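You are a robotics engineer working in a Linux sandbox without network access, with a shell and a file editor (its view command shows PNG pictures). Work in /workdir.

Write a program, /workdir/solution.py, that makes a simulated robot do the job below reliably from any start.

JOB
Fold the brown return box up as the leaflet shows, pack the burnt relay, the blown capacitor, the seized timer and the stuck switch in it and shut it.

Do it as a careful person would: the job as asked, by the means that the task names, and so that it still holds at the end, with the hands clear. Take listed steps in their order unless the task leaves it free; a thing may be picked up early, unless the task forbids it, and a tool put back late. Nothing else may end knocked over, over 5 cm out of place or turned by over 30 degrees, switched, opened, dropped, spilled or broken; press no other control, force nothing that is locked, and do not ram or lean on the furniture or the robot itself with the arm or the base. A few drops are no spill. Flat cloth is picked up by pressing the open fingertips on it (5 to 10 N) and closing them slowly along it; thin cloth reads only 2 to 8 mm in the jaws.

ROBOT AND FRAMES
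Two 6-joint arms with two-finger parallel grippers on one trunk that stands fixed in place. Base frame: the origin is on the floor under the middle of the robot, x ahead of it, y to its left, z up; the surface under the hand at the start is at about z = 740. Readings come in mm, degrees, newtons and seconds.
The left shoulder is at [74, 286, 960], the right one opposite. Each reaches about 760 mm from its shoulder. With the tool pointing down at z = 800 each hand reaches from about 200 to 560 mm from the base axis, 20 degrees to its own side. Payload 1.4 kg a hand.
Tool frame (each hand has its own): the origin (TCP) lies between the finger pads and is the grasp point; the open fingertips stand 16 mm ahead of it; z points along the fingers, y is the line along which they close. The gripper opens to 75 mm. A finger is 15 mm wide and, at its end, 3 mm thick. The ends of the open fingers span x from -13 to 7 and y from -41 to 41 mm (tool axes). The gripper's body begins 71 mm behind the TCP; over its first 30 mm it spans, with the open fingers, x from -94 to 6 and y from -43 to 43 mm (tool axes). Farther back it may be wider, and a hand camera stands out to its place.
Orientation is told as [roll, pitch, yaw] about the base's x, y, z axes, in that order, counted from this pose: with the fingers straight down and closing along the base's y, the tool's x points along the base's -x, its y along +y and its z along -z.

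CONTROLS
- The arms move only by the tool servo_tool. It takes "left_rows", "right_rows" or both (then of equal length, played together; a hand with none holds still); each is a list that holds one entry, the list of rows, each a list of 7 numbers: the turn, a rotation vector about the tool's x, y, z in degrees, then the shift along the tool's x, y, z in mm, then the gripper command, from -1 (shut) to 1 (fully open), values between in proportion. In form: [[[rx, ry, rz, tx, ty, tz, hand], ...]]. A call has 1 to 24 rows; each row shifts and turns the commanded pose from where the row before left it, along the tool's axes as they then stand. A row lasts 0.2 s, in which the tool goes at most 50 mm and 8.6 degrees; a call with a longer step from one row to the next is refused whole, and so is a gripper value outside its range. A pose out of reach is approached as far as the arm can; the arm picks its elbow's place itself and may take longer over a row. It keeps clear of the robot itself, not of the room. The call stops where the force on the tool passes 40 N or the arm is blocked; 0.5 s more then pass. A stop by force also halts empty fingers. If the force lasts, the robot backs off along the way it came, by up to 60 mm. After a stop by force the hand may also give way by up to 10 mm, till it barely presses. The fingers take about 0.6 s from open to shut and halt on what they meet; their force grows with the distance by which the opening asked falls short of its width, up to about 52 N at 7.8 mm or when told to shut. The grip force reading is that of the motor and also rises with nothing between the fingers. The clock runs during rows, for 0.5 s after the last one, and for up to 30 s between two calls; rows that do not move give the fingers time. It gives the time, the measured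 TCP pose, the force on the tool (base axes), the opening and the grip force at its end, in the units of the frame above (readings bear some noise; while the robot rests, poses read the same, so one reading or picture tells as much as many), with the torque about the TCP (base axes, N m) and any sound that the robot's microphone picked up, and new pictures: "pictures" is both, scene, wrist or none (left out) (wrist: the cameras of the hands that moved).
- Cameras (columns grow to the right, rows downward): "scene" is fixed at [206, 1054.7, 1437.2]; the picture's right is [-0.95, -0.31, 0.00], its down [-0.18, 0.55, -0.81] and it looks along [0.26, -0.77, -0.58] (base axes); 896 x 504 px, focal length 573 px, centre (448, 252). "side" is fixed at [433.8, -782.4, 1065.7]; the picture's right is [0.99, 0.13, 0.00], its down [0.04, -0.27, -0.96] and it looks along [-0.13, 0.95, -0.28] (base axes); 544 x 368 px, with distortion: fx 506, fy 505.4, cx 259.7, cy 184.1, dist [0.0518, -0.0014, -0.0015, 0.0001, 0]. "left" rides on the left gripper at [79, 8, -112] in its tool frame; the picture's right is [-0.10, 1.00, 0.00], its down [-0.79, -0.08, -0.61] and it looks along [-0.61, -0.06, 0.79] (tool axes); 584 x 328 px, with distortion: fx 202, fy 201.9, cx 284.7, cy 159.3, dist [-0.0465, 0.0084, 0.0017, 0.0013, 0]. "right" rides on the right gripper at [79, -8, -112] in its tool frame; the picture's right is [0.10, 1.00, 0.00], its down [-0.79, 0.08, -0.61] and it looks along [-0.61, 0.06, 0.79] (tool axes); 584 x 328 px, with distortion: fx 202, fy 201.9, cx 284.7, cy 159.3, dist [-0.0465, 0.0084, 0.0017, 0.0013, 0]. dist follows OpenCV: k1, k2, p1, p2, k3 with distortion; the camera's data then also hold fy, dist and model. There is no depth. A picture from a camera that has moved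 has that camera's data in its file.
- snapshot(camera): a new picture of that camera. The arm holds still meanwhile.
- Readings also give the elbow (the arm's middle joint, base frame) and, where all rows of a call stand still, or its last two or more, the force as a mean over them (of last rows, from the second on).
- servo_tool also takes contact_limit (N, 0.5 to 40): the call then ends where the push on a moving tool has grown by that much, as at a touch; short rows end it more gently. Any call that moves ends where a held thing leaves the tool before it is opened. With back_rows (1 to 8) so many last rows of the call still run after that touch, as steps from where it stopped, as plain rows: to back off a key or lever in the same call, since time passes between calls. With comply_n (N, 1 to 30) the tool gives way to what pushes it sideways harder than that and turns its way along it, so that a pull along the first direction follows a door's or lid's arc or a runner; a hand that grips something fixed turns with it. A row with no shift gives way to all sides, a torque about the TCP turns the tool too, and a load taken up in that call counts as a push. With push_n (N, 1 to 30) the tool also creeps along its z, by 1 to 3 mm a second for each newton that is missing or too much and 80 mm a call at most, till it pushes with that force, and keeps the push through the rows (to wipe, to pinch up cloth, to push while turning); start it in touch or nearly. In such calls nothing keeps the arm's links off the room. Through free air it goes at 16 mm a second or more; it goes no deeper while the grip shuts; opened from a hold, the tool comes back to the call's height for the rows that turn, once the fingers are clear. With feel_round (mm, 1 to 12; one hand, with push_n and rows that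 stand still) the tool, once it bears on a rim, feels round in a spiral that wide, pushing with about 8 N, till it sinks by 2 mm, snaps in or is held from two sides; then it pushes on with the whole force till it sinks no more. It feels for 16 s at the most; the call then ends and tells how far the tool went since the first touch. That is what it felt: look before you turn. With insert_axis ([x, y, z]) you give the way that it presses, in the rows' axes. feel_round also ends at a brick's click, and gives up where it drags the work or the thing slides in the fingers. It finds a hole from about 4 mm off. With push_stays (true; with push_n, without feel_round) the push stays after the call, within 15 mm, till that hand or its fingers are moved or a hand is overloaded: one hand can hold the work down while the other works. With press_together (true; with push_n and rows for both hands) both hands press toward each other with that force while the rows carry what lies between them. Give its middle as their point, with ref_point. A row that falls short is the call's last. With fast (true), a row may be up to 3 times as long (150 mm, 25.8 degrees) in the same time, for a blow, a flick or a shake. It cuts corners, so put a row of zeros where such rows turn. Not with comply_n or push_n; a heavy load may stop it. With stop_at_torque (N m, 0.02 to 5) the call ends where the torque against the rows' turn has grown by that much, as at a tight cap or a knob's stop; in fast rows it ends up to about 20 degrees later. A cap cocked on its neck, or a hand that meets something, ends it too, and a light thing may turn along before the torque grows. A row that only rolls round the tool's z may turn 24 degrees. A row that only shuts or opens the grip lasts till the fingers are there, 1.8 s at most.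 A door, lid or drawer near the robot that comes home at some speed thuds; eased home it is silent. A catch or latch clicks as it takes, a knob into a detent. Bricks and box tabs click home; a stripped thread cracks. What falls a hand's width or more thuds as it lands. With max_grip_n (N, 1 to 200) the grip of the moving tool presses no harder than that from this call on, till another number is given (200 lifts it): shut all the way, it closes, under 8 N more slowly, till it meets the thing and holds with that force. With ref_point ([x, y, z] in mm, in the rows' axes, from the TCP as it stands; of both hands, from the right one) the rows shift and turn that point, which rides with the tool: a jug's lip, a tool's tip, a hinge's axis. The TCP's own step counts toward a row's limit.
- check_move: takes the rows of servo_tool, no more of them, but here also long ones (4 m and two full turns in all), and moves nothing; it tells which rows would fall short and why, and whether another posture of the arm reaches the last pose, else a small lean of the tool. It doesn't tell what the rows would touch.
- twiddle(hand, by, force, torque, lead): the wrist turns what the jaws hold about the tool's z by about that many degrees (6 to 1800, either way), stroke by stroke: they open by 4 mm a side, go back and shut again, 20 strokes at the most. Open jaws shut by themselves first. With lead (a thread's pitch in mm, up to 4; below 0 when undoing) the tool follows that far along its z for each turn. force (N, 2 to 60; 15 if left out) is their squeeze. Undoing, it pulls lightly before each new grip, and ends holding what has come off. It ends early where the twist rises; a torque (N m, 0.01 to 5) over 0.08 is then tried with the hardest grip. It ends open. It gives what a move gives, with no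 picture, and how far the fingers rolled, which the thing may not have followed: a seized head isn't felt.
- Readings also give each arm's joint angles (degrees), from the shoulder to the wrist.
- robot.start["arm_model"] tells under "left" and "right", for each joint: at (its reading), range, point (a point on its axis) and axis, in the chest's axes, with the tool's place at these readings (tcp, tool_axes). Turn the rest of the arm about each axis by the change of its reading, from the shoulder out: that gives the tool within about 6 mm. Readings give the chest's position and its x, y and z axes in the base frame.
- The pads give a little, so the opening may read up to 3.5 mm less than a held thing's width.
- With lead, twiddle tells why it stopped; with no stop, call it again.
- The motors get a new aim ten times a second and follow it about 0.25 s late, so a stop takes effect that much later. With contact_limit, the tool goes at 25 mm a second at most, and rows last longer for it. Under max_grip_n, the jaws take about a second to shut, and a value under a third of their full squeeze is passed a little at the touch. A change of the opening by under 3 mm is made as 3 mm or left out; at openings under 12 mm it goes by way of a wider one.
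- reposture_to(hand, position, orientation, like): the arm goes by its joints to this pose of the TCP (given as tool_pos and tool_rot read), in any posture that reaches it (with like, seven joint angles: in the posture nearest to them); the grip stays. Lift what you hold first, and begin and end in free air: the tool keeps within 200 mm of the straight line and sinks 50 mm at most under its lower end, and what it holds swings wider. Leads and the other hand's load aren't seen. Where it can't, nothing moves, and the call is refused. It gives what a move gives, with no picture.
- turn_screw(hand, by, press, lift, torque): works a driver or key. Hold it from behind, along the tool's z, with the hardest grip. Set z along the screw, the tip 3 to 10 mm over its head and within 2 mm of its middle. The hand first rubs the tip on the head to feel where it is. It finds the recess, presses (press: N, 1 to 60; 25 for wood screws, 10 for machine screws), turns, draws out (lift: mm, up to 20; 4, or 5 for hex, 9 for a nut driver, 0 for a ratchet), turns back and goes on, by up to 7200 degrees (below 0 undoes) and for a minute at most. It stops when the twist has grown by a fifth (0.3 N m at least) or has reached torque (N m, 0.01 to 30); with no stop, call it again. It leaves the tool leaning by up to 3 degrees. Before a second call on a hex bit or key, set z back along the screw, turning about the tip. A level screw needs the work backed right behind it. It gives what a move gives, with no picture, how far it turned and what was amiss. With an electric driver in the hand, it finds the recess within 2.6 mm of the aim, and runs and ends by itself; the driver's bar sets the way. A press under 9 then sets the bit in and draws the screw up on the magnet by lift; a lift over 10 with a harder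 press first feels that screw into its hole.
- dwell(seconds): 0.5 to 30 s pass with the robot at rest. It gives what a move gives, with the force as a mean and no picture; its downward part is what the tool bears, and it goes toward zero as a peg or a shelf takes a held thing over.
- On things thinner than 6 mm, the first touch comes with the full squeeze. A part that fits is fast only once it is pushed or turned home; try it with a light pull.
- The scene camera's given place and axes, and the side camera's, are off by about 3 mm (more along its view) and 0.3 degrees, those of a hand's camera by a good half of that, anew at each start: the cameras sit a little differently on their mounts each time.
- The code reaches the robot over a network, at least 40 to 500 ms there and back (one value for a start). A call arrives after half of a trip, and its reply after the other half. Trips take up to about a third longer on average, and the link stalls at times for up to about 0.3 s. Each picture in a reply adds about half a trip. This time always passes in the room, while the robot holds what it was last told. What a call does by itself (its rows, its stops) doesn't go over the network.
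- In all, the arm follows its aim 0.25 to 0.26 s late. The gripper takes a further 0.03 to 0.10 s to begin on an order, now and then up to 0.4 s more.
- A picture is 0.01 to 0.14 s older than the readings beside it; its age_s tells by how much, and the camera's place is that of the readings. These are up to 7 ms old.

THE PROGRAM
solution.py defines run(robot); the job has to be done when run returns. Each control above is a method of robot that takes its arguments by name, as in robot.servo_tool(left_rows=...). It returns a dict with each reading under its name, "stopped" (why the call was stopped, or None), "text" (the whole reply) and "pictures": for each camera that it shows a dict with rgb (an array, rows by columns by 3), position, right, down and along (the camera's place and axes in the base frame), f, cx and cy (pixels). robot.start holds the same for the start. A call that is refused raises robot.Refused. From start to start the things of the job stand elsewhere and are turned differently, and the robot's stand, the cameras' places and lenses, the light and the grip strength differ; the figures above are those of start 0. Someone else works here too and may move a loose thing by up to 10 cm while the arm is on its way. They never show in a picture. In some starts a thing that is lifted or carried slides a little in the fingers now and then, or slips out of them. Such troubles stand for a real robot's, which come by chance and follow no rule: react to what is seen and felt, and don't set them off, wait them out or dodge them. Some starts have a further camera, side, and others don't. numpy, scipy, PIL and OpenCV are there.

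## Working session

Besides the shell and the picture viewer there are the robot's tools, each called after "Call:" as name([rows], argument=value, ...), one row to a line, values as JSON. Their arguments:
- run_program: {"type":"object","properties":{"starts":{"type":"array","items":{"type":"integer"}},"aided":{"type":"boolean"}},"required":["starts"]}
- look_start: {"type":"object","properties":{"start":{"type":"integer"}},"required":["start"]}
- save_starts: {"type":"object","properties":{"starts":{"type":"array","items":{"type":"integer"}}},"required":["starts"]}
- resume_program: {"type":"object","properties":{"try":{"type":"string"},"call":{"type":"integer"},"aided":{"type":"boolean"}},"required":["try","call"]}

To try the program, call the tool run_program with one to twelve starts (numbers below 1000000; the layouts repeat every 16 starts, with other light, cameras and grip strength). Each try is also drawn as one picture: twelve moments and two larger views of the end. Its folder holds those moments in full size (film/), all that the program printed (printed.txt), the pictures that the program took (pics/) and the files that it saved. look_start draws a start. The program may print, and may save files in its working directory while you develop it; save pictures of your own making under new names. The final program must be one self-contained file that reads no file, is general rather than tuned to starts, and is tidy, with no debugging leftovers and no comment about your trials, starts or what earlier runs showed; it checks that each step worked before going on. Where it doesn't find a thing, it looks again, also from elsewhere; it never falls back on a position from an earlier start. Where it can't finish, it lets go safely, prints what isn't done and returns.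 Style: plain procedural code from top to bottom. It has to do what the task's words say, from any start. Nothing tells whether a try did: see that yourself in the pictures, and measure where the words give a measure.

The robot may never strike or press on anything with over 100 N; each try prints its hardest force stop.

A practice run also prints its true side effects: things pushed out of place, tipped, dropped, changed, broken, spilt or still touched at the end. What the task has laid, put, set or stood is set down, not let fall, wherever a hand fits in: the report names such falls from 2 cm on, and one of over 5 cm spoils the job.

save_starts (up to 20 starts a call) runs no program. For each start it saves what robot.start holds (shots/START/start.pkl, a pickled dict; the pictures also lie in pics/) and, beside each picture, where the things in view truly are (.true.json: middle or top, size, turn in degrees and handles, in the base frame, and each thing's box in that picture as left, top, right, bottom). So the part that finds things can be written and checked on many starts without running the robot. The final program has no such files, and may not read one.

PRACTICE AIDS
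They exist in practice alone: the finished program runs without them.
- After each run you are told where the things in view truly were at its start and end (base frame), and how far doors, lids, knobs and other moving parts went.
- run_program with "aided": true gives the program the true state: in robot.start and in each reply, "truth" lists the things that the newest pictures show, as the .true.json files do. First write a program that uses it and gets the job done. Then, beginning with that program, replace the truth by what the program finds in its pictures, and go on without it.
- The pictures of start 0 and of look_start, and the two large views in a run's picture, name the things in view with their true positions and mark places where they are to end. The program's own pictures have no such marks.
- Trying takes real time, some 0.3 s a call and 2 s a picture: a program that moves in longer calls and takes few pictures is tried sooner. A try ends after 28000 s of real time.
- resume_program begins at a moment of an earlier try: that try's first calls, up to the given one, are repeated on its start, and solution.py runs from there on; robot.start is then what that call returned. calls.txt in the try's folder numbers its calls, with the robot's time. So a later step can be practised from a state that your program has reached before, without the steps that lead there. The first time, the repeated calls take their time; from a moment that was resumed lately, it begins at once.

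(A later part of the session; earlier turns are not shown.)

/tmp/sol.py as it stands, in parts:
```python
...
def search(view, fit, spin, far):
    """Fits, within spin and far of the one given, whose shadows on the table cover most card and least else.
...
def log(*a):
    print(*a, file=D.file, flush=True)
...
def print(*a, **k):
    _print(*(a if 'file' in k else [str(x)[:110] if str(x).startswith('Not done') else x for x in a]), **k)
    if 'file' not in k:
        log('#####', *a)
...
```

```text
Trouble when trying to shut the lid: the finger slid off the flap.
Trouble when trying to shut the lid: the right hand cannot reach its work.
Trouble when trying to shut the lid: the right hand cannot reach its work.
Trouble when trying to shut the lid: the right hand cannot reach its work.
Not done: shut the lid.
0:0/0s 1:0/204s 2:90/27s 3:101/21s 4:112/53s 5:141/79s 6:185/39s 7:202/35s 8:217/36s 9:232/36s 10:247/143s 11:309/15s 12:318/50s 13:343/52s 14:371/47s 15:394/25s 16:404/100s 17:458/52s FAILED  real 3356

start 232: the program ran to its end; ended at 859 s after 445 calls; force stops 0; side effects: none; picture: runs/074_start232/film.png
truly, at the start (base frame, mm): brown return box middle [312.0, 97.0, 741.0], turned -94.0 degrees; burnt relay middle [457.0, -112.0, 750.0], turned 40.0 degrees; brown return box inside top [314.0, 97.0, 743.0], turned -94.0 degrees; blown capacitor middle [372.0, -146.0, 750.0], turned 150.0 degrees; seized timer middle [378.0, -219.0, 751.0], turned -89.0 degrees; stuck switch middle [259.0, -134.0, 750.0], turned 139.0 degrees; brown return box back wall middle [418.0, 89.0, 741.0], turned to -0.0 degrees (shut 90.0, open 0.0); brown return box front wall middle [206.0, 106.0, 741.0], turned to -0.0 degrees (shut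 90.0, open 0.0); brown return box left side middle [321.0, 213.0, 741.0], turned to 0.0 degrees (shut 90.0, open 0.0); brown return box right side middle [303.0, -18.0, 741.0], turned to 0.0 degrees (shut 90.0, open 0.0); brown return box wall top middle [178.0, 108.0, 741.0], turned to -0.0 degrees (shut 90.0, open 0.0); brown return box left back ear middle [426.0, 205.0, 741.0], turned to 0.0 degrees (shut 90.0, open 0.0); brown return box right back ear middle [409.0, -26.0, 741.0], turned to 0.0 degrees (shut 90.0, open 0.0); brown return box left front ear middle [214.0, 221.0, 741.0], turned to -0.0 degrees (shut 90.0, open 0.0); brown return box right front ear middle [196.0, -10.0, 741.0], turned to -0.0 degrees (shut 90.0, open 0.0); brown return box inner wall middle [151.0, 110.0, 741.0], turned to -0.0 degrees (shut 90.0, open 0.0)
truly, at the end (base frame, mm): brown return box middle [388.0, -188.0, 741.0], turned -9.0 degrees; burnt relay middle [423.0, -159.0, 753.0], turned -10.0 degrees; brown return box inside top [388.0, -186.0, 743.0], turned -9.0 degrees; blown capacitor middle [420.0, -218.0, 753.0], turned 170.0 degrees; seized timer middle [348.0, -150.0, 754.0], turned -10.0 degrees; stuck switch middle [347.0, -212.0, 753.0], turned -10.0 degrees; brown return box wall top middle [376.0, -265.0, 791.0], turned to 88.9 degrees (shut 90.0, open 0.0); brown return box front wall middle [375.0, -268.0, 766.0], turned to 89.4 degrees (shut 90.0, open 0.0); brown return box inner wall middle [376.0, -261.0, 767.0], turned to 90.3 degrees (shut 90.0, open 0.0); brown return box lid flap middle [377.0, -257.0, 764.0], turned to 84.9 degrees (shut 90.0, open 0.0); brown return box left side middle [298.0, -173.0, 766.0], turned to 90.5 degrees (shut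 90.0, open 0.0); brown return box left lid wing middle [304.0, -169.0, 768.0], turned to 92.9 degrees (shut 90.0, open 0.0); brown return box lid middle [389.0, -181.0, 787.0], turned to 94.8 degrees (shut 90.0, open 0.0); brown return box right lid wing middle [474.0, -196.0, 768.0], turned to 93.3 degrees (shut 90.0, open 0.0); brown return box right side middle [478.0, -202.0, 766.0], turned to 90.7 degrees (shut 90.0, open 0.0); brown return box left back ear middle [337.0, -100.0, 766.0], turned to 89.5 degrees (shut 90.0, open 0.0)
truly, parts that move: brown return box back wall turns from 90 (shut) to 0 (open) degrees: -0 at the start, -0 to 90.5 on the way, 87.6 at the end; brown return box front wall turns from 90 (shut) to 0 (open) degrees: -0 at the start, -0 to 90.6 on the way, 89.4 at the end; brown return box left side turns from 90 (shut) to 0 (open) degrees: 0 at the start, 0 to 161.9 on the way, 90.5 at the end; brown return box right side turns from 90 (shut) to 0 (open) degrees: 0 at the start, 0 to 161.5 on the way, 90.7 at the end; brown return box wall top turns from 90 (shut) to 0 (open) degrees: -0 at the start, -0 to 97.4 on the way, 88.9 at the end; brown return box left back ear turns from 90 (shut) to 0 (open) degrees: 0 at the start, -78.9 to 171.5 on the way, 89.5 at the end; brown return box right back ear turns from 90 (shut) to 0 (open) degrees: 0 at the start, -78.9 to 167.4 on the way, 89.5 at the end; brown return box left front ear turns from 90 (shut) to 0 (open) degrees: -0 at the start, -78.9 to 172 on the way, 89.6 at the end
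fault none
The box is folded, packed and shut.
0:0/0s 1:0/123s 2:60/21s 3:71/20s 4:82/75s 5:128/51s 6:157/34s 7:172/31s 8:187/33s 9:202/33s 10:217/106s 11:269/14s 12:278/48s 13:305/49s 14:331/43s 15:353/23s 16:363/91s 17:416/54s  real 2935

start 236: the program ran to its end; ended at 970 s after 476 calls; force stops 0; side effects: none; picture: runs/074_start236/film.png
truly, at the start (base frame, mm): brown return box middle [482.0, 32.0, 741.0], turned -162.0 degrees; burnt relay middle [267.0, -26.0, 750.0], turned 99.0 degrees; brown return box inside top [483.0, 30.0, 743.0], turned -162.0 degrees; blown capacitor middle [252.0, -307.0, 750.0], turned 177.0 degrees; seized timer middle [395.0, -328.0, 751.0], turned 80.0 degrees; stuck switch middle [311.0, -240.0, 750.0], turned 14.0 degrees; brown return box right side middle [372.0, -3.0, 741.0], turned to 0.0 degrees (shut 90.0, open 0.0); brown return box right front ear middle [339.0, 99.0, 741.0], turned to -0.0 degrees (shut 90.0, open 0.0); brown return box right lid wing middle [446.0, -201.0, 741.0], turned to 0.0 degrees (shut 90.0, open 0.0); brown return box right back ear middle [404.0, -104.0, 741.0], turned to 0.0 degrees (shut 90.0, open 0.0); brown return box front wall middle [450.0, 133.0, 741.0], turned to -0.0 degrees (shut 90.0, open 0.0); brown return box wall top middle [442.0, 160.0, 741.0], turned to -0.0 degrees (shut 90.0, open 0.0); brown return box inner wall middle [433.0, 186.0, 741.0], turned to 0.0 degrees (shut 90.0, open 0.0); brown return box back wall middle [515.0, -69.0, 741.0], turned to -0.0 degrees (shut 90.0, open 0.0); brown return box lid middle [545.0, -165.0, 741.0], turned to 0.0 degrees (shut 90.0, open 0.0); brown return box lid flap middle [575.0,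 -257.0, 741.0], turned to 0.0 degrees (shut 90.0, open 0.0)
truly, at the end (base frame, mm): brown return box middle [393.0, -165.0, 741.0], turned -3.0 degrees; burnt relay middle [346.0, -136.0, 753.0], turned -7.0 degrees; brown return box inside top [394.0, -163.0, 743.0], turned -3.0 degrees; blown capacitor middle [430.0, -142.0, 753.0], turned -4.0 degrees; seized timer middle [422.0, -195.0, 754.0], turned -5.0 degrees; stuck switch middle [352.0, -197.0, 753.0], turned -5.0 degrees; brown return box left front ear middle [328.0, -241.0, 766.0], turned to 89.6 degrees (shut 90.0, open 0.0); brown return box wall top middle [390.0, -244.0, 791.0], turned to 89.9 degrees (shut 90.0, open 0.0); brown return box front wall middle [390.0, -247.0, 766.0], turned to 89.4 degrees (shut 90.0, open 0.0); brown return box inner wall middle [390.0, -240.0, 766.0], turned to 89.2 degrees (shut 90.0, open 0.0); brown return box left side middle [302.0, -161.0, 766.0], turned to 89.3 degrees (shut 90.0, open 0.0); brown return box right front ear middle [452.0, -246.0, 765.0], turned to 89.6 degrees (shut 90.0, open 0.0); brown return box lid flap middle [405.0, 91.0, 865.0], turned to 55.9 degrees (shut 90.0, open 0.0); brown return box left back ear middle [333.0, -81.0, 766.0], turned to 83.9 degrees (shut 90.0, open 0.0); brown return box right side middle [484.0, -169.0, 766.0], turned to 91.2 degrees (shut 90.0, open 0.0); brown return box left lid wing middle [316.0, 21.0, 824.0], turned to 93.7 degrees (shut 90.0, open 0.0)
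truly, parts that move: brown return box right side turns from 90 (shut) to 0 (open) degrees: 0 at the start, 0 to 161.3 on the way, 91.2 at the end; brown return box right front ear turns from 90 (shut) to 0 (open) degrees: -0 at the start, -78.9 to 172 on the way, 89.6 at the end; brown return box right lid wing turns from 90 (shut) to 0 (open) degrees: 0 at the start, 0 to 172 on the way, 93.7 at the end; brown return box right back ear turns from 90 (shut) to 0 (open) degrees: 0 at the start, -78.9 to 172 on the way, 87 at the end; brown return box front wall turns from 90 (shut) to 0 (open) degrees: -0 at the start, -0.1 to 90.7 on the way, 89.4 at the end; brown return box wall top turns from 90 (shut) to 0 (open) degrees: -0 at the start, -0 to 98.2 on the way, 89.9 at the end; brown return box inner wall turns from 90 (shut) to 0 (open) degrees: 0 at the start, 0 to 111.5 on the way, 89.2 at the end; brown return box back wall turns from 90 (shut) to 0 (open) degrees: -0 at the start, -0 to 90.5 on the way, 31.3 at the end
fault pack
Trouble when trying to pack the parts: injected.
Trouble when trying to pack the parts: the right hand cannot reach its work.
Trouble when trying to pack the parts: the right hand cannot reach its work.
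Trouble when trying to pack the parts: the right hand cannot reach its work.
Not done: pack the parts, shut the lid.
0:0/0s 1:0/264s 2:111/20s 3:122/20s 4:133/51s 5:162/51s 6:191/35s 7:206/34s 8:221/33s 9:236/35s 10:251/97s 11:300/14s 12:309/54s 13:339/50s 14:365/73s 15:407/23s 16:417/117s FAILED  real 3113
```

```bash
cd /workdir; for s in 230 231 234 238 227 228 224 232; do echo "== $s"; grep -A60 "===== 17" runs/074_start$s/log.txt | grep -E "FIT|INJECT|TRUE|####|tuck_flap" | cut -c1-230 | head -16; done
```

```text
== 230
453     stand_back>look right TRUE WT=86 FW=89 IW=94 RFe=90 LFe=90 FL=56 RS=89 LW=94 LS=92 box(386,-171,741,86 t0)
        FIT FW=90 WT=90 IW=90 BW=30 LID=6 FL=56 LS=90 LFe=90 LBe=80 LW=93 RS=90 RFe=90 RBe=81 RW=93 box(374,-172,734,87) err(-3,-2,2) off(4,-2,-5) good 0.91 of 71 [8, 1.5, [('back wall', 10, 90), ('lid', -12, 80)]] cpu 3.0
454     stand_back>look left TRUE WT=86 FW=89 IW=94 RFe=90 LFe=90 FL=56 RS=89 LS=92 LW=94 box(386,-171,741,86 t0)
        FIT FW=90 WT=90 IW=90 BW=30 LID=6 FL=56 LS=90 LFe=90 LBe=80 LW=93 RS=90 RFe=90 RBe=81 RW=93 box(392,-172,736,86) err(-0,4,-1) off(19,1,-4) good 0.75 of 38  cpu 0.3
460     tip_lid>look right TRUE LID=52 BW=91 LBe=92 WT=86 RBe=92 FW=89 IW=94 LW=94 LFe=90 FL=56 RW=94 RFe=90 box(389,-179,741,84 t0)
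        FIT FW=90 WT=90 IW=90 BW=90 LID=55 FL=56 LS=90 LFe=90 LBe=80 LW=93 RS=90 RFe=90 RBe=81 RW=93 box(376,-177,735,86) err(-5,-1,2) off(4,-3,-5) good 0.82 of 40 [8, 1.5, [('lid', 38, 84)]] cpu 1.5
462     tip_lid>look right TRUE BW=91 LID=64 LBe=92 RBe=92 WT=86 FL=56 FW=89 LW=94 LFe=90 IW=94 RW=94 LS=92 box(388,-181,741,84 t0)
        FIT FW=90 WT=90 IW=90 BW=90 LID=66 FL=56 LS=90 LFe=90 LBe=80 LW=93 RS=90 RFe=90 RBe=81 RW=93 box(373,-178,735,86) err(-5,-1,2) off(4,-3,-5) good 0.84 of 41 [8, 1.5, [('lid', 38, 84)]] cpu 1.9
463 3591/1112 shut_lid>tuck_flap r8 R(0,-96,70) e(2,-3,1) F(0,-1,-1) o60 
464 3598/1113 tuck_flap>move_both r3 L(21,55,60) e(9,2,8) F(0,1,1) o75 R(-0,-90,64) e(2,-3,2) F(-0,0,2) o60 WT=86 FL=59 BW=91 LID=65 FW=89 IW=94 LBe=92 LFe=90 RBe=92 RFe=90 LW=94 RW=94 box(388,-181,741,84 t0)
465 3608/1115 tuck_flap>move_both r3 L(21,55,60) e(9,8,4) F(-0,3,1) o75 R(1,-84,61) e(5,-5,2) F(0,-1,-0) o60 WT=86 FL=70 BW=90 FW=89 LID=65 IW=94 LFe=90 LBe=91 RBe=91 RFe=90 LW=94 RW=94 box(388,-181,741,84 t0)
466 3618/1117 tuck_flap>move_both r3 L(19,51,62) e(8,22,-8) F(-1,6,0) o75 R(-1,-76,60) e(7,-8,1) F(-1,-5,1) o60 WT=86 FL=91 FW=89 IW=94 LID=64 BW=90 LFe=90 LBe=90 RBe=90 RFe=90 LW=94 RW=94 box(387,-184,741,84 t0)
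467 3627/1119 tuck_flap>move_both r4 L(19,49,63) e(11,49,-32) F(-2,11,2) o75 R(-2,-74,60) e(15,-18,-3) F(-0,-11,2) o60 WT=86 FL=92 FW=90 IW=94 LID=64 BW=90 LFe=90 LBe=90 RBe=90 RFe=91 LW=94 RW=94 box(387,-184,741,84 t0)
468     flap_is_folded>flap_is_folded right TRUE WT=86 FL=92 FW=90 IW=94 LID=64 BW=90 LFe=90 LBe=90 RBe=90 RFe=91 LW=94 RW=94 box(387,-184,741,84 t0)
        FIT FLAP True
        INJECT flap
== 231
765     stand_back>look right TRUE WT=94 FW=89 IW=85 FL=48 LFe=90 RFe=90 LS=91 RS=90 RW=94 box(396,-164,741,94 t0)
        FIT FW=90 WT=90 IW=90 BW=27 LID=-3 FL=46 LS=90 LFe=90 LBe=86 LW=92 RS=90 RFe=90 RBe=88 RW=94 box(397,-165,746,92) err(0,6,-2) off(9,1,-0) good 0.90 of 83 [8, 1.5, [('back wall', 10, 90), ('lid', -12, 80)]] cpu 3.3
766     stand_back>look left TRUE WT=94 FW=89 IW=85 FL=48 LFe=90 RFe=90 LS=91 RS=90 RW=94 box(396,-164,741,94 t0)
        FIT FW=90 WT=90 IW=90 BW=27 LID=-3 FL=46 LS=90 LFe=90 LBe=86 LW=92 RS=90 RFe=90 RBe=88 RW=94 box(382,-158,743,93) err(-1,-6,-0) off(-2,6,3) good 0.87 of 22  cpu 0.6
772     tip_lid>look right TRUE BW=90 LID=62 LBe=90 RBe=90 WT=94 LFe=90 FL=48 FW=89 LW=93 IW=86 box(393,-163,741,96 t0)
        FIT FW=90 WT=90 IW=90 BW=90 LID=65 FL=46 LS=90 LFe=90 LBe=86 LW=92 RS=90 RFe=90 RBe=88 RW=94 box(394,-169,746,94) err(2,7,0) off(9,-1,-0) good 0.82 of 45 [8, 1.5, [('lid', 38, 84)]] cpu 2.1
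773 4643/1616 shut_lid>tuck_flap r9 R(-6,-92,76) e(1,-4,-0) F(-1,-1,-0) o60 
774 4652/1617 tuck_flap>move_both r3 L(-18,49,70) e(7,-4,18) F(-1,1,1) o75 R(-3,-89,70) e(3,-4,4) F(-0,-0,2) o60 BW=90 WT=94 FL=52 LID=65 FW=89 IW=86 LBe=90 LFe=90 RBe=90 RFe=90 box(393,-163,741,96 t0)
775 4664/1618 tuck_flap>move_both r3 L(-19,49,68) e(5,2,11) F(2,-1,0) o75 R(-3,-82,64) e(4,-5,5) F(-0,-1,1) o60 WT=94 FL=56 BW=88 FW=89 IW=86 LID=69 LBe=90 LFe=90 RBe=90 RFe=90 box(393,-163,741,96 t0)
776 4677/1620 tuck_flap>move_both r3 L(-21,47,69) e(5,16,-6) F(-1,3,2) o75 R(-5,-72,61) e(6,-7,5) F(-1,-1,3) o60 WT=94 FL=65 BW=86 FW=89 IW=86 LID=73 LBe=89 LFe=90 RBe=90 RFe=90 box(393,-162,741,96 t0)
777 4690/1621 tuck_flap>move_both r4 L(-20,46,70) e(11,40,-34) F(-0,7,2) o75 R(-4,-70,62) e(12,-18,4) F(0,-9,1) o60 WT=94 FL=70 BW=87 FW=90 IW=86 LID=72 LBe=90 LFe=90 RBe=90 RFe=90 box(394,-162,741,97 t0)
778     flap_is_folded>flap_is_folded right TRUE WT=94 FL=70 BW=87 FW=90 IW=86 LID=71 LBe=90 LFe=90 RBe=90 RFe=90 box(394,-162,741,97 t0)
        FIT FLAP True
        INJECT flap
779 4709/1623 tuck_flap>move_both r6 L(-21,49,67) e(3,-7,18) F(-1,0,2) o75 R(-1,-122,78) e(2,-1,2) F(-1,1,1) o60 BW=88 LID=69 LBe=90 FL=48 WT=94 FW=89 RBe=90 IW=86 LW=93 LFe=90 box(391,-165,741,96 t0)
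##### Trouble when trying to shut the lid: the finger slid off the flap.
== 234
458     stand_back>look right TRUE WT=89 FW=89 IW=90 RFe=90 LFe=90 FL=48 RS=91 LS=92 RW=93 box(388,-174,741,90 t0)
        FIT FW=90 WT=90 IW=90 BW=30 FL=48 LS=90 LFe=90 LBe=84 LW=93 RS=90 RFe=90 RBe=83 RW=93 box(393,-181,740,90) err(0,-3,-2) off(6,2,-1) good 0.88 of 77 [8, 1.5, [('back wall', 10, 90), ('lid', -12, 80)]] cpu 3.6
459     stand_back>look left TRUE WT=89 FW=89 IW=90 RFe=90 LFe=90 FL=48 RS=91 LS=92 RW=93 box(388,-174,741,90 t0)
        FIT FW=90 WT=90 IW=90 BW=30 FL=48 LS=90 LFe=90 LBe=84 LW=93 RS=90 RFe=90 RBe=83 RW=93 box(378,-168,740,90) err(-3,1,2) off(-5,8,0) good 1.00 of 46  cpu 0.1
465     tip_lid>look right TRUE BW=90 LID=62 WT=89 LBe=90 LFe=90 FL=48 RBe=90 FW=89 IW=90 LW=93 box(384,-176,741,93 t0)
        FIT FW=90 WT=90 IW=90 BW=90 LID=63 FL=48 LS=90 LFe=90 LBe=84 LW=93 RS=90 RFe=90 RBe=83 RW=93 box(387,-192,740,90) err(-1,-3,-1) off(5,-7,-1) good 0.93 of 61 [8, 1.5, [('lid', 38, 84)]] cpu 1.0
466 2910/884 shut_lid>tuck_flap r9 R(1,-92,85) e(0,-1,3) F(0,-1,-0) o60 
467 2917/885 tuck_flap>move_both r3 L(-10,67,65) e(7,-2,10) F(0,-0,0) o75 R(2,-86,79) e(4,-2,8) F(-1,0,2) o60 WT=89 FL=57 BW=90 FW=89 LID=66 IW=90 LBe=90 RBe=90 RFe=90 LFe=90 box(384,-176,741,93 t0)
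468 2926/887 tuck_flap>move_both r3 L(-12,67,63) e(5,3,2) F(-1,2,2) o75 R(1,-81,72) e(4,-4,10) F(-1,0,3) o60 WT=89 FL=63 BW=88 FW=89 IW=90 LID=70 LBe=90 RFe=90 LFe=90 RBe=90 box(384,-176,741,93 t0)
469 2937/888 tuck_flap>move_both r3 L(-13,66,64) e(6,18,-13) F(-0,5,1) o75 R(1,-74,69) e(8,-8,10) F(1,-6,0) o60 WT=89 FL=81 BW=86 FW=89 IW=90 LID=72 LBe=90 RFe=90 LFe=90 RBe=89 box(385,-176,741,93 t0)
470 2945/889 tuck_flap>move_both r4 L(-13,65,65) e(10,40,-39) F(-1,10,2) o75 R(0,-71,67) e(14,-19,7) F(-1,-9,3) o60 WT=89 FL=84 BW=87 FW=90 IW=90 LID=71 LBe=90 RFe=90 LFe=90 RBe=90 box(386,-176,741,94 t0)
471     flap_is_folded>flap_is_folded right TRUE WT=89 FL=84 BW=87 FW=90 IW=90 LID=71 LBe=90 RFe=90 LFe=90 RBe=90 box(386,-176,741,94 t0)
        FIT FLAP True
        INJECT flap
472 2960/891 tuck_flap>move_both r5 L(-12,66,64) e(5,-6,11) F(-2,2,2) o75 R(3,-117,90) e(2,3,7) F(-0,1,1) o60 BW=88 FL=48 LID=68 WT=89 LBe=90 FW=89 RBe=90 IW=90 LW=93 RFe=90 box(383,-180,741,93 t0)
##### Trouble when trying to shut the lid: the finger slid off the flap.
== 238
457     stand_back>look right TRUE WT=88 FW=89 IW=91 RFe=90 LFe=90 FL=49 RS=90 LS=91 LW=93 box(388,-178,741,89 t0)
        FIT FW=90 WT=90 IW=90 BW=31 LID=2 FL=48 LS=90 LFe=90 LBe=84 LW=93 RS=90 RFe=90 RBe=85 RW=95 box(384,-178,738,89) err(-1,-0,1) off(2,-4,-2) good 0.93 of 77 [8, 1.5, [('back wall', 10, 90), ('lid', -12, 80)]] cpu 3.1
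458     stand_back>look left TRUE WT=88 FW=89 IW=91 RFe=90 LFe=90 FL=49 RS=90 LS=91 LW=93 box(388,-178,741,89 t0)
        FIT FW=90 WT=90 IW=90 BW=31 LID=2 FL=48 LS=90 LFe=90 LBe=84 LW=93 RS=90 RFe=90 RBe=85 RW=95 box(378,-173,743,90) err(-4,-2,-1) off(-0,1,3) good 0.96 of 48  cpu 0.1
464     tip_lid>look right TRUE BW=90 LID=68 LBe=90 FL=49 RBe=90 WT=88 LFe=90 FW=89 LW=93 IW=92 box(388,-176,741,90 t0)
        FIT FW=90 WT=90 IW=90 BW=90 LID=68 FL=48 LS=90 LFe=90 LBe=84 LW=93 RS=90 RFe=90 RBe=85 RW=95 box(382,-177,737,90) err(-1,0,-0) off(2,-3,-2) good 0.85 of 54 [8, 1.5, [('lid', 38, 84)]] cpu 2.6
465 3101/952 shut_lid>tuck_flap r8 R(-2,-94,65) e(-1,-1,0) F(1,-2,-2) o60 
466 3107/953 tuck_flap>move_both r3 L(-10,52,66) e(8,-2,5) F(1,0,1) o75 R(-3,-91,63) e(-0,-3,3) F(-1,-1,-0) o60 WT=88 FL=50 BW=90 FW=89 IW=92 LID=70 LBe=90 LFe=90 RBe=90 RFe=90 box(388,-176,741,90 t0)
467 3115/954 tuck_flap>move_both r3 L(-15,52,64) e(4,3,-2) F(-1,1,-0) o75 R(-4,-82,59) e(1,-3,3) F(-1,-2,-0) o60 WT=88 FL=52 BW=89 FW=89 IW=92 LBe=90 LID=74 LFe=90 RFe=90 RBe=90 box(387,-175,741,90 t0)
468 3124/956 tuck_flap>move_both r3 L(-16,51,65) e(5,17,-17) F(-0,2,1) o75 R(-4,-76,60) e(5,-9,4) F(-1,-4,0) o60 FL=52 WT=88 BW=88 FW=90 IW=92 LBe=90 LID=76 LFe=90 RFe=90 RBe=90 box(387,-175,741,90 t0)
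469 3137/957 tuck_flap>move_both r4 L(-16,49,66) e(9,39,-43) F(-1,9,3) o75 R(-4,-73,60) e(12,-20,0) F(0,-9,3) o60 FL=52 WT=88 BW=90 FW=90 IW=92 LBe=90 LID=74 LFe=90 RFe=90 RBe=90 box(388,-174,741,90 t0)
470     flap_is_folded>flap_is_folded right TRUE FL=52 WT=88 BW=90 FW=90 IW=92 LBe=90 LID=74 LFe=90 RFe=90 RBe=90 box(388,-174,741,90 t0)
        FIT FLAP False
471 3151/959 tuck_flap>move_both r5 L(-17,51,64) e(1,-5,5) F(1,-1,0) o75 R(-1,-124,69) e(-0,0,2) F(-1,3,1) o60 BW=90 LBe=90 FL=50 WT=88 LID=72 FW=89 IW=92 RBe=90 LW=93 LFe=90 box(384,-178,741,90 t0)
##### Trouble when trying to shut the lid: the finger slid off the flap.
##### Trouble when trying to shut the lid: the right hand cannot reach its work.
== 227
438     stand_back>look right TRUE WT=94 FW=89 IW=85 FL=48 LFe=90 RFe=90 LS=90 LW=93 RW=93 box(391,-167,741,90 t0)
        FIT FW=90 WT=90 IW=90 BW=28 LID=-3 FL=46 LS=90 LFe=90 LBe=78 LW=94 RS=90 RFe=90 RBe=83 RW=93 box(393,-164,745,89) err(2,4,-0) off(1,1,-1) good 0.91 of 74 [8, 1.5, [('back wall', 10, 90), ('lid', -12, 80)]] cpu 3.5
439     stand_back>look left TRUE WT=94 FW=89 IW=85 FL=48 LFe=90 RFe=90 LS=90 LW=93 RW=93 box(391,-167,741,90 t0)
        FIT FW=90 WT=90 IW=90 BW=28 LID=-3 FL=46 LS=90 LFe=90 LBe=78 LW=94 RS=90 RFe=90 RBe=83 RW=93 box(385,-161,741,90) err(-4,-4,-2) off(-3,8,1) good 0.91 of 24  cpu 0.1
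445     tip_lid>look right TRUE BW=90 LID=68 LBe=90 RBe=90 WT=94 LFe=90 FL=48 FW=89 IW=86 LW=93 box(390,-163,741,90 t0)
        FIT FW=90 WT=90 IW=90 BW=90 LID=68 FL=46 LS=90 LFe=90 LBe=78 LW=94 RS=90 RFe=90 RBe=83 RW=93 box(397,-163,746,90) err(3,4,-0) off(5,3,-1) good 0.98 of 63 [8, 1.5, [('lid', 38, 84)]] cpu 0.8
446 2875/864 shut_lid>tuck_flap r9 R(-3,-93,64) e(1,1,-3) F(1,-1,-1) o60 
447 2882/865 tuck_flap>move_both r3 L(-18,53,55) e(8,-1,5) F(1,-1,1) o75 R(-2,-88,60) e(3,-2,1) F(1,-2,-1) o60 WT=94 FL=49 BW=90 FW=89 IW=86 LID=70 LBe=90 LFe=90 RBe=90 RFe=90 box(390,-163,741,90 t0)
448 2889/867 tuck_flap>move_both r3 L(-21,52,54) e(5,4,-1) F(-0,0,0) o75 R(-3,-78,58) e(3,-1,2) F(0,-1,-0) o60 FL=49 WT=94 BW=88 FW=89 IW=86 LID=75 LBe=90 LFe=90 RBe=90 RFe=90 box(389,-162,741,90 t0)
449 2896/868 tuck_flap>move_both r3 L(-22,51,54) e(6,17,-16) F(-1,4,1) o75 R(-3,-75,57) e(8,-10,2) F(1,-5,2) o60 FL=49 WT=94 BW=90 FW=90 IW=86 LID=73 LBe=90 LFe=90 RBe=90 RFe=90 box(390,-161,741,91 t0)
450 2906/869 tuck_flap>move_both r3 L(-22,50,55) e(11,39,-41) F(-1,10,4) o75 R(-2,-73,57) e(15,-21,-0) F(-1,-8,3) o60 FL=49 WT=94 BW=90 FW=90 IW=86 LID=73 LBe=90 LFe=90 RBe=90 RFe=90 box(390,-160,741,91 t0)
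451     flap_is_folded>flap_is_folded right TRUE FL=49 WT=94 BW=90 FW=90 IW=86 LID=73 LBe=90 LFe=90 RBe=90 RFe=90 box(390,-160,741,91 t0)
        FIT FLAP False
452 2920/871 tuck_flap>move_both r5 L(-21,53,54) e(4,-3,6) F(-0,-0,1) o75 R(-1,-121,69) e(1,3,1) F(-1,3,1) o60 BW=90 FL=49 LID=71 WT=94 LBe=90 FW=89 IW=86 RBe=90 LFe=90 LW=93 box(388,-163,741,90 t0)
##### Trouble when trying to shut the lid: the finger slid off the flap.
##### Trouble when trying to shut the lid: the right hand cannot reach its work.
== 228
460     stand_back>look right TRUE WT=94 FW=89 IW=85 LFe=90 FL=51 RFe=90 LS=90 RS=92 RW=94 box(394,-161,741,95 t0)
        FIT FW=90 WT=90 IW=90 BW=30 FL=52 LS=90 LFe=90 LBe=83 LW=92 RS=90 RFe=90 RBe=85 RW=93 box(401,-158,747,93) err(3,6,-3) off(5,-7,2) good 0.94 of 83 [8, 1.5, [('back wall', 10, 90), ('lid', -12, 80)]] cpu 3.5
461     stand_back>look left TRUE WT=94 FW=89 IW=85 LFe=90 FL=51 RFe=90 LS=90 RS=92 RW=94 box(394,-161,741,95 t0)
        FIT FW=90 WT=90 IW=90 BW=30 FL=52 LS=90 LFe=90 LBe=83 LW=92 RS=90 RFe=90 RBe=85 RW=93 box(385,-160,739,95) err(-1,0,2) off(-8,-4,-1) good 0.93 of 44  cpu 0.2
467     tip_lid>look right TRUE BW=90 LID=68 LBe=90 LFe=90 RBe=90 WT=94 FW=89 FL=51 IW=85 LW=94 box(387,-160,741,100 t0)
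        FIT FW=90 WT=90 IW=90 BW=90 LID=66 FL=52 LS=90 LFe=90 LBe=83 LW=92 RS=90 RFe=90 RBe=85 RW=93 box(406,-162,750,95) err(4,6,-0) off(9,-6,2) good 0.92 of 56 [8, 1.5, [('lid', 38, 84)]] cpu 0.7
468 3246/989 shut_lid>tuck_flap r10 R(-6,-91,69) e(0,-2,-1) F(1,-2,-2) o59 
469 3255/990 tuck_flap>move_both r3 L(-31,54,46) e(1,2,1) F(-1,0,1) o75 R(-3,-87,64) e(2,-3,2) F(-2,2,0) o59 WT=94 FL=54 BW=88 FW=89 IW=86 LID=74 LBe=90 LFe=90 RFe=90 RBe=90 box(387,-159,741,100 t0)
470 3264/992 tuck_flap>move_both r3 L(-33,54,46) e(-0,8,-4) F(-1,4,0) o75 R(-3,-81,58) e(4,-7,2) F(-0,-3,2) o59 WT=94 FL=65 FW=89 BW=86 IW=86 LID=77 LBe=89 LFe=90 RFe=90 RBe=89 box(387,-159,741,100 t0)
471 3275/993 tuck_flap>move_both r3 L(-33,53,47) e(0,23,-21) F(1,3,2) o75 R(-3,-76,55) e(7,-13,1) F(0,-5,1) o59 WT=94 FL=84 FW=90 IW=86 BW=86 LID=77 LBe=89 LFe=90 RFe=90 RBe=89 box(388,-158,741,100 t0)
472 3289/995 tuck_flap>move_both r4 L(-33,52,48) e(4,48,-51) F(-2,14,4) o75 R(-3,-74,55) e(13,-24,-1) F(-0,-11,3) o59 WT=94 FL=88 FW=90 IW=86 BW=86 LID=77 LBe=89 LFe=90 RFe=90 RBe=90 box(388,-158,741,101 t0)
473     flap_is_folded>flap_is_folded right TRUE WT=94 FL=88 FW=90 IW=86 BW=86 LID=77 LBe=89 LFe=90 RFe=90 RBe=90 box(388,-158,741,101 t0)
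        FIT FLAP True
        INJECT flap
474 3305/998 tuck_flap>move_both r6 L(-34,52,47) e(-2,-3,5) F(1,-2,1) o75 R(-1,-119,72) e(2,1,2) F(-0,1,-0) o59 BW=86 FL=52 WT=94 LID=74 LBe=89 FW=89 IW=86 RBe=90 LFe=90 RFe=90 box(385,-163,741,100 t0)
##### Trouble when trying to shut the lid: the finger slid off the flap.
== 224
517     stand_back>look right TRUE WT=92 FW=89 IW=88 LFe=90 RFe=90 FL=60 LS=90 RS=91 LW=95 box(398,-163,741,94 t0)
        FIT FW=90 WT=90 IW=90 BW=41 LID=-10 FL=65 LS=90 LFe=90 LBe=90 LW=92 RS=90 RFe=90 RBe=92 RW=95 box(403,-161,744,92) err(1,3,-1) off(3,-4,0) good 0.86 of 77 [8, 1.5, [('back wall', 10, 90), ('lid', -12, 80)]] cpu 3.5
518     stand_back>look left TRUE WT=92 FW=89 IW=88 LFe=90 RFe=90 FL=60 LS=90 RS=91 LW=95 box(398,-163,741,94 t0)
        FIT FW=90 WT=90 IW=90 BW=41 LID=-10 FL=65 LS=90 LFe=90 LBe=90 LW=92 RS=90 RFe=90 RBe=92 RW=95 box(400,-166,733,94) err(1,5,1) off(1,-8,-7) good 0.84 of 41  cpu 0.2
524     tip_lid>look right TRUE LID=52 BW=91 WT=92 LBe=94 LFe=90 FW=89 IW=88 RBe=94 LW=95 RW=95 box(398,-175,741,97 t0)
        FIT FW=90 WT=90 IW=90 BW=90 LID=54 FL=65 LS=90 LFe=90 LBe=90 LW=92 RS=90 RFe=90 RBe=92 RW=95 box(406,-178,747,94) err(2,2,-0) off(5,-12,0) good 0.79 of 51 [8, 1.5, [('lid', 38, 84)]] cpu 2.0
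526     tip_lid>look right TRUE LID=63 BW=91 LBe=94 WT=92 RBe=94 FL=60 FW=89 LFe=90 IW=88 LW=95 box(399,-181,741,97 t0)
        FIT FW=90 WT=90 IW=90 BW=90 LID=63 FL=65 LS=90 LFe=90 LBe=90 LW=92 RS=90 RFe=90 RBe=92 RW=95 box(408,-184,747,94) err(2,2,-0) off(5,-12,0) good 0.86 of 48 [8, 1.5, [('lid', 38, 84)]] cpu 2.3
527 3979/1264 shut_lid>tuck_flap r9 R(-3,-87,73) e(-0,-3,-1) F(-0,-2,0) o60 
528 3987/1266 tuck_flap>move_both r3 L(-7,62,43) e(5,0,6) F(-0,2,1) o75 R(-2,-83,67) e(1,-4,2) F(-1,1,1) o60 WT=92 FL=77 FW=89 BW=90 LID=64 IW=88 LBe=90 LFe=90 RFe=90 RBe=90 box(399,-181,741,97 t0)
529 3999/1268 tuck_flap>move_both r3 L(-8,61,44) e(4,6,2) F(1,-0,-0) o75 R(-2,-79,64) e(3,-6,4) F(0,-3,0) o60 WT=92 FL=88 FW=89 IW=88 BW=90 LID=64 LFe=90 LBe=90 RFe=90 RBe=90 box(399,-181,741,97 t0)
530 4013/1270 tuck_flap>move_both r3 L(-8,60,44) e(3,25,-14) F(-1,7,2) o75 R(-2,-76,62) e(6,-13,6) F(-2,-4,4) o60 WT=92 FL=94 FW=90 IW=88 LID=64 BW=90 LFe=90 LBe=90 RFe=90 RBe=90 box(399,-181,741,97 t0)
531 4026/1272 tuck_flap>move_both r4 L(-8,59,46) e(5,54,-42) F(1,9,1) o75 R(-2,-74,62) e(12,-25,5) F(-0,-10,4) o60 WT=92 FL=94 FW=90 IW=88 LID=64 BW=90 LFe=90 LBe=90 RFe=90 RBe=90 box(400,-180,741,98 t0)
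532     flap_is_folded>flap_is_folded right TRUE WT=92 FL=94 FW=90 IW=88 LID=64 BW=90 LFe=90 LBe=90 RFe=90 RBe=90 box(400,-180,741,98 t0)
        FIT FLAP True
533 4044/1276 tuck_flap>move_both r3 L(-10,56,43) e(1,56,-33) F(-3,14,1) o75 R(-3,-74,50) e(13,-24,-6) F(1,-9,1) o45 WT=92 FW=90 FL=109 IW=88 LID=72 BW=90 LFe=90 LBe=90 RFe=90 RBe=90 box(400,-182,741,98 t0)
== 232
418     stand_back>look right TRUE WT=89 FW=89 IW=90 RFe=90 LFe=90 FL=51 RS=91 LS=90 LW=93 box(388,-179,741,85 t0)
        FIT FW=90 WT=90 IW=90 BW=33 LID=-3 FL=50 LS=90 LFe=90 LBe=84 LW=92 RS=90 RFe=90 RBe=83 RW=93 box(386,-181,737,87) err(-0,-3,0) off(-14,15,-2) good 0.93 of 82 [8, 1.5, [('back wall', 10, 90), ('lid', -12, 80)]] cpu 1.9
419     stand_back>look left TRUE WT=89 FW=89 IW=90 RFe=90 LFe=90 FL=51 RS=91 LS=90 LW=93 box(388,-179,741,85 t0)
        FIT FW=90 WT=90 IW=90 BW=33 LID=-3 FL=50 LS=90 LFe=90 LBe=84 LW=92 RS=90 RFe=90 RBe=83 RW=93 box(399,-179,739,87) err(-3,5,1) off(-1,14,-1) good 0.89 of 47  cpu 0.1
425     tip_lid>look right TRUE BW=90 LID=62 RBe=90 WT=89 LBe=90 FW=89 FL=51 IW=90 LFe=90 RW=93 box(388,-179,741,85 t0)
        FIT FW=90 WT=90 IW=90 BW=90 LID=63 FL=50 LS=90 LFe=90 LBe=84 LW=92 RS=90 RFe=90 RBe=83 RW=93 box(385,-183,742,86) err(-4,-4,-1) off(-15,13,-2) good 0.89 of 48 [8, 1.5, [('lid', 38, 84)]] cpu 2.0
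426 2749/815 shut_lid>tuck_flap r9 R(1,-92,85) e(-2,-2,1) F(-1,-0,1) o60 
427 2756/816 tuck_flap>move_both r3 L(9,60,56) e(5,2,3) F(-2,1,1) o74 R(-1,-88,73) e(0,-2,2) F(-0,-2,1) o60 FL=57 WT=89 BW=90 LID=64 FW=89 IW=90 LBe=90 RBe=90 LFe=90 RFe=90 box(388,-179,741,85 t0)
428 2764/818 tuck_flap>move_both r3 L(7,60,55) e(4,7,-2) F(0,1,1) o74 R(-1,-82,67) e(3,-4,4) F(1,-2,1) o60 WT=89 FL=66 BW=89 FW=89 IW=90 LID=67 LBe=90 LFe=90 RBe=90 RFe=90 box(388,-179,741,85 t0)
429 2774/819 tuck_flap>move_both r3 L(6,59,56) e(5,20,-15) F(-0,4,1) o75 R(-2,-76,63) e(7,-9,3) F(1,-3,2) o60 WT=89 FL=86 BW=88 FW=89 IW=90 LID=67 LFe=90 LBe=90 RBe=90 RFe=90 box(387,-179,741,85 t0)
430 2783/820 tuck_flap>move_both r3 L(5,56,57) e(9,41,-36) F(2,7,0) o75 R(-2,-73,63) e(14,-19,1) F(1,-9,2) o60 WT=89 FL=92 BW=90 FW=90 IW=90 LID=65 LFe=90 LBe=90 RBe=90 RFe=90 box(387,-179,741,85 t0)
431     flap_is_folded>flap_is_folded right TRUE WT=89 FL=92 BW=90 FW=90 IW=90 LID=65 LFe=90 LBe=90 RBe=90 RFe=90 box(387,-179,741,85 t0)
        FIT FLAP True
432 2793/822 tuck_flap>move_both r3 L(5,55,54) e(6,47,-34) F(-4,12,3) o75 R(-6,-71,50) e(15,-20,-9) F(-1,-7,1) o45 WT=89 FL=114 FW=90 IW=90 BW=90 LID=72 LFe=90 LBe=90 RBe=90 RFe=90 box(386,-178,741,84 t0)
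433 2802/823 tuck_flap>move_both r3 L(7,51,53) e(6,48,-34) F(-1,10,1) o75 R(-6,-73,44) e(16,-22,-14) F(0,-9,-1) o39 WT=89 FW=90 FL=117 IW=90 BW=90 LID=75 LFe=90 LBe=90 RFe=90 RBe=90 box(387,-180,741,83 t0)
434 2811/824 tuck_flap>move_both r3 L(10,47,52) e(7,51,-32) F(-0,9,2) o75 R(-6,-75,39) e(17,-26,-18) F(1,-9,-2) o35 WT=89 FW=90 IW=90 FL=121 BW=90 LID=78 LFe=90 RFe=90 LBe=90 RBe=90 box(389,-182,742,82 t0)
```

```bash
cd /workdir; for s in 238 227 225 236; do echo "== $s"; sed -n '/===== 14/,/===== 15/p' runs/074_start$s/log.txt | grep -E "push_round|sweep|fold_on_lid>look .* TRUE|FIT.*flap" | cut -c1-200 | sed -E 's/^([0-9]+) +[0-9]+\/[0-9]+/\1/; s/FW=90 WT=90 IW=90//; s/(LS|LFe|LBe|RS|RFe|RBe|LW|RW|WT|FW|IW)=-?[0-9]+ //g' | cut -c1-130; done
```

```text
== 238
366     fold_on_lid>look left TRUE BW=15 box(388,-173,741,89 t0)
371 sweep>push_round r3 L(-3,304,11) e(-4,12,-16) F(2,1,-3) o0 
372 sweep>push_round r3 L(-2,298,20) e(-4,17,-15) F(-0,2,-4) o0 
373 sweep>push_round r3 L(-3,284,27) e(-8,21,-6) F(-0,3,-2) o0 
374 sweep>push_round r1 L(-4,273,28) e(-9,21,-3) F(-4,5,-0) o0 
375 fold_on_lid>sweep r11 L(-4,322,103) e(-4,4,-2) F(-0,-0,-2) o0 
377     fold_on_lid>look left TRUE FL=46 BW=15 box(388,-173,741,88 t0)
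        FIT  BW=14 FL=45 box(389,-176,743,89) err(-4,-0,-1) off(3,-5,3) good 0.98 of 49 [10, 3, [('flap', 0, 112), ('back wall', 0
380     fold_on_lid>look left TRUE FL=46 BW=15 box(388,-173,741,88 t0)
385 sweep>push_round r3 L(-6,302,16) e(-6,2,-2) F(-0,-1,-1) o0 
386 sweep>push_round r5 L(-4,296,24) e(-5,8,-5) F(-1,1,-0) o0 
387 sweep>push_round r2 L(-5,287,29) e(-7,13,0) F(-5,4,-1) o0 
388 sweep>push_round r1 L(-5,279,31) e(-8,18,2) F(-4,5,2) o0 
389 sweep>push_round r1 L(-5,270,31) e(-8,16,3) F(2,1,1) o0 
390 fold_on_lid>sweep r10 L(-4,321,103) e(-4,2,-2) F(0,1,-1) o0 
392     fold_on_lid>look left TRUE FL=49 BW=16 box(388,-173,741,88 t0)
        FIT  BW=14 FL=48 box(389,-175,743,89) err(-4,-0,-1) off(3,-2,3) good 0.96 of 50 [10, 3, [('flap', 0, 112), ('back wall', 0
== 227
347     fold_on_lid>look left TRUE BW=13 box(387,-164,741,90 t0)
352 sweep>push_round r3 L(-2,306,12) e(-3,14,-17) F(1,0,-5) o0 
353 sweep>push_round r3 L(-2,300,22) e(-4,18,-15) F(-2,2,-4) o0 
354 sweep>push_round r3 L(-2,286,29) e(-7,22,-6) F(-2,4,0) o0 
355 sweep>push_round r2 L(-3,274,29) e(-9,23,-3) F(-4,5,-1) o0 
356 fold_on_lid>sweep r11 L(-2,323,105) e(-2,4,-2) F(-1,-0,-0) o0 
358     fold_on_lid>look left TRUE FL=47 BW=13 box(387,-164,741,90 t0)
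        FIT  BW=13 FL=43 box(386,-171,741,90) err(-4,-0,-2) off(-0,2,1) good 0.92 of 49 [10, 3, [('flap', 0, 112), ('back wall', 0
361     fold_on_lid>look left TRUE FL=47 BW=13 box(387,-164,741,90 t0)
366 sweep>push_round r3 L(-3,304,16) e(-3,4,-3) F(-3,-1,0) o0 
367 sweep>push_round r4 L(0,298,26) e(-1,9,-3) F(0,1,-1) o0 
368 sweep>push_round r3 L(-2,289,30) e(-4,15,0) F(-1,3,1) o0 
369 sweep>push_round r1 L(-2,280,32) e(-5,18,2) F(-3,3,2) o0 
370 sweep>push_round r1 L(-1,272,33) e(-5,18,4) F(-1,3,2) o0 
371 fold_on_lid>sweep r11 L(-3,325,105) e(-3,7,-1) F(-0,1,-0) o0 
373     fold_on_lid>look left TRUE FL=49 BW=14 box(386,-164,741,89 t0)
        FIT  BW=13 FL=46 box(385,-170,741,90) err(-4,-1,-2) off(-0,6,1) good 0.95 of 51 [10, 3, [('flap', 0, 112), ('back wall', 0
== 225
397     fold_on_lid>look left TRUE BW=16 box(389,-167,741,90 t0)
402 sweep>push_round r3 L(-2,305,9) e(-3,12,-15) F(1,1,-7) o0 
403 sweep>push_round r3 L(0,299,22) e(-2,16,-11) F(1,2,-5) o0 
404 sweep>push_round r4 L(1,286,30) e(-4,23,-0) F(-2,4,0) o0 
405 sweep>push_round r1 L(1,275,32) e(-5,23,5) F(-4,5,4) o0 
406 fold_on_lid>sweep r12 L(-0,324,102) e(-1,5,-1) F(-1,0,-1) o0 
408     fold_on_lid>look left TRUE FL=43 BW=16 box(388,-167,741,90 t0)
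        FIT  BW=16 FL=44 box(386,-168,739,90) err(-2,-2,1) off(-6,0,-1) good 0.90 of 46 [10, 3, [('flap', 0, 112), ('back wall', 0
411     fold_on_lid>look left TRUE FL=43 BW=16 box(388,-167,741,90 t0)
416 sweep>push_round r2 L(-4,304,14) e(-4,5,-1) F(1,1,-1) o0 
417 sweep>push_round r4 L(-2,298,24) e(-3,8,-2) F(1,1,-2) o0 
418 sweep>push_round r3 L(-2,290,30) e(-4,15,3) F(-3,3,1) o0 
419 sweep>push_round r1 L(-2,284,33) e(-5,22,8) F(-1,4,3) o0 
420 sweep>push_round r1 L(-1,275,33) e(-5,22,8) F(1,2,4) o0 
421 sweep>push_round r1 L(0,268,29) e(-4,19,4) F(-2,3,3) o0 
422 fold_on_lid>sweep r11 L(-2,323,102) e(-2,5,-2) F(-0,-0,-1) o0 
424     fold_on_lid>look left TRUE FL=47 BW=16 box(388,-167,741,90 t0)
        FIT  BW=16 FL=56 box(386,-162,739,90) err(-2,-2,1) off(-8,5,-1) good 0.83 of 45 [10, 3, [('flap', 0, 112), ('back wall', 0
== 236
377     fold_on_lid>look left TRUE BW=14 box(389,-173,741,87 t0)
382 sweep>push_round r3 L(-6,304,16) e(-8,11,-13) F(2,0,-5) o0 
383 sweep>push_round r4 L(-7,297,27) e(-11,20,-11) F(-2,3,-2) o0 
384 sweep>push_round r3 L(-8,284,32) e(-14,24,-3) F(-4,6,-0) o0 
385 sweep>push_round r1 L(-8,279,32) e(-14,28,-1) F(-5,7,0) o0 
386 fold_on_lid>sweep r12 L(-5,322,109) e(-5,3,2) F(-0,0,-1) o0 
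388     fold_on_lid>look left TRUE FL=51 BW=14 box(389,-174,741,87 t0)
        FIT  BW=14 FL=47 box(396,-173,736,88) err(1,1,-4) off(7,-9,-5) good 0.92 of 33 [10, 3, [('flap', 0, 112), ('back wall', 0,
391     fold_on_lid>look left TRUE FL=51 BW=14 box(389,-174,741,87 t0)
396 sweep>push_round r2 L(-4,302,21) e(-5,5,1) F(-0,-1,-1) o0 
397 sweep>push_round r5 L(-4,295,30) e(-6,10,1) F(-3,3,0) o0 
398 sweep>push_round r3 L(-4,288,35) e(-6,17,8) F(-3,6,4) o0 
399 sweep>push_round r1 L(-3,277,30) e(-6,17,6) F(0,1,2) o0 
400 sweep>push_round r1 L(-2,278,27) e(-6,22,1) F(3,1,1) o0 
401 sweep>push_round r1 L(-3,278,27) e(-7,27,-1) F(-1,5,2) o0 
402 sweep>push_round r1 L(-3,277,27) e(-8,31,-2) F(0,4,1) o0 
403 sweep>push_round r1 L(-3,276,27) e(-9,33,-4) F(-2,7,2) o0 
404 sweep>push_round r1 L(-3,276,27) e(-10,36,-6) F(-1,6,-1) o0 
405 fold_on_lid>sweep r11 L(-3,322,111) e(-3,4,3) F(-1,1,-1) o0 
407     fold_on_lid>look left TRUE FL=56 BW=15 box(389,-174,741,87 t0)
        FIT  BW=16 FL=65 box(395,-163,736,87) err(-1,2,-4) off(7,-6,-5) good 0.37 of 16 [10, 3, [('flap', 0, 112), ('back wall', 0
```

```bash
cd /workdir; cat > t55.py <<'EOF'
import glob,re,numpy as np
rows=[]
for d in sorted(glob.glob('runs/07[1-4]_*')):
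    t=open(d+'/log.txt').read()
    m=re.search(r'===== 14(.*?)(===== 15|$)',t,re.S)
    if not m: continue
    last=None; prev=0; n=0; z0=None
    for l in m[1].split('\n'):
        if 'get_under' in l and z0 is None:
            z0=int(re.search(r'L\((-?\d+),(-?\d+),(-?\d+)\)',l)[3])
        if 'push_round' in l:
            g=re.search(r'L\((-?\d+),(-?\d+),(-?\d+)\) e\((-?\d+),(-?\d+),(-?\d+)\)',l); last=[int(x) for x in g.groups()]; n+=1
        elif 'TRUE' in l and last:
            g=re.search(r'FL=(\d+)',l); r=int(g[1]) if g else None
            print(d[5:],'prev',prev,'n',n,'z0',z0,'v',last[1],'z',last[2],'e',last[4],'a %.0f'%np.degrees(np.arctan2(last[2]-1.5,last[1]-283.7)),'rest',r,'peak %.0f'%(r/0.575+10.5) if r else '')
            prev=r; last=None; n=0; z0=None
EOF
python3 t55.py; grep -n "peak = " p_bak_1500/e_fold.py p_bak_1120/e_fold.py
```

```text
073_start193 prev 0 n 3 z0 -3 v 281 z 23 e 17 a 97 rest 44 peak 87
073_start200 prev 0 n 4 z0 5 v 277 z 34 e 25 a 102 rest 50 peak 97
073_start202 prev 0 n 4 z0 3 v 277 z 31 e 25 a 103 rest 50 peak 97
073_start204 prev 0 n 4 z0 3 v 279 z 31 e 26 a 99 rest 52 peak 101
073_start205 prev 0 n 3 z0 1 v 274 z 30 e 17 a 109 rest 46 peak 90
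073_start206 prev 0 n 4 z0 0 v 276 z 30 e 21 a 105 rest 45 peak 89
073_start208 prev 0 n 5 z0 2 v 273 z 30 e 27 a 111 rest 69 peak 130
073_start211 prev 0 n 3 z0 1 v 283 z 27 e 20 a 92 rest 42 peak 84
073_start212 prev 0 n 4 z0 1 v 277 z 27 e 26 a 105 rest 53 peak 103
073_start217 prev 0 n 4 z0 7 v 279 z 34 e 28 a 98 rest 56 peak 108
073_start219 prev 0 n 4 z0 0 v 277 z 28 e 24 a 104 rest 53 peak 103
073_start223 prev 0 n 4 z0 0 v 278 z 33 e 24 a 100 rest 51 peak 99
074_start224 prev 0 n 4 z0 2 v 278 z 34 e 28 a 100 rest 61 peak 117
074_start225 prev 0 n 4 z0 -2 v 275 z 32 e 23 a 106 rest 43 peak 85
074_start225 prev 43 n 6 z0 -2 v 268 z 29 e 19 a 120 rest 47 peak 92
074_start227 prev 0 n 4 z0 1 v 274 z 29 e 23 a 109 rest 47 peak 92
074_start227 prev 47 n 5 z0 1 v 272 z 33 e 18 a 110 rest 49 peak 96
074_start228 prev 0 n 4 z0 0 v 275 z 30 e 23 a 107 rest 52 peak 101
074_start229 prev 0 n 4 z0 2 v 275 z 28 e 23 a 108 rest 51 peak 99
074_start230 prev 0 n 5 z0 3 v 278 z 33 e 31 a 100 rest 56 peak 108
074_start231 prev 0 n 3 z0 -2 v 278 z 28 e 19 a 102 rest 43 peak 85
074_start231 prev 43 n 4 z0 -3 v 268 z 30 e 16 a 119 rest 48 peak 94
074_start232 prev 0 n 4 z0 5 v 278 z 29 e 28 a 102 rest 51 peak 99
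074_start234 prev 0 n 4 z0 2 v 274 z 30 e 21 a 109 rest 48 peak 94
074_start236 prev 0 n 4 z0 3 v 279 z 32 e 28 a 99 rest 51 peak 99
074_start236 prev 51 n 9 z0 5 v 276 z 27 e 36 a 107 rest 56 peak 108
074_start238 prev 0 n 4 z0 0 v 273 z 28 e 21 a 112 rest 46 peak 90
074_start238 prev 46 n 5 z0 0 v 270 z 31 e 16 a 115 rest 49 peak 96
p_bak_1500/e_fold.py:144:    peak = np.interp(stands, [58, 70], [122, 108]) if press else 100
p_bak_1120/e_fold.py:119:    peak = np.interp(stands, [58, 70], [122, 108]) if press else 100
```

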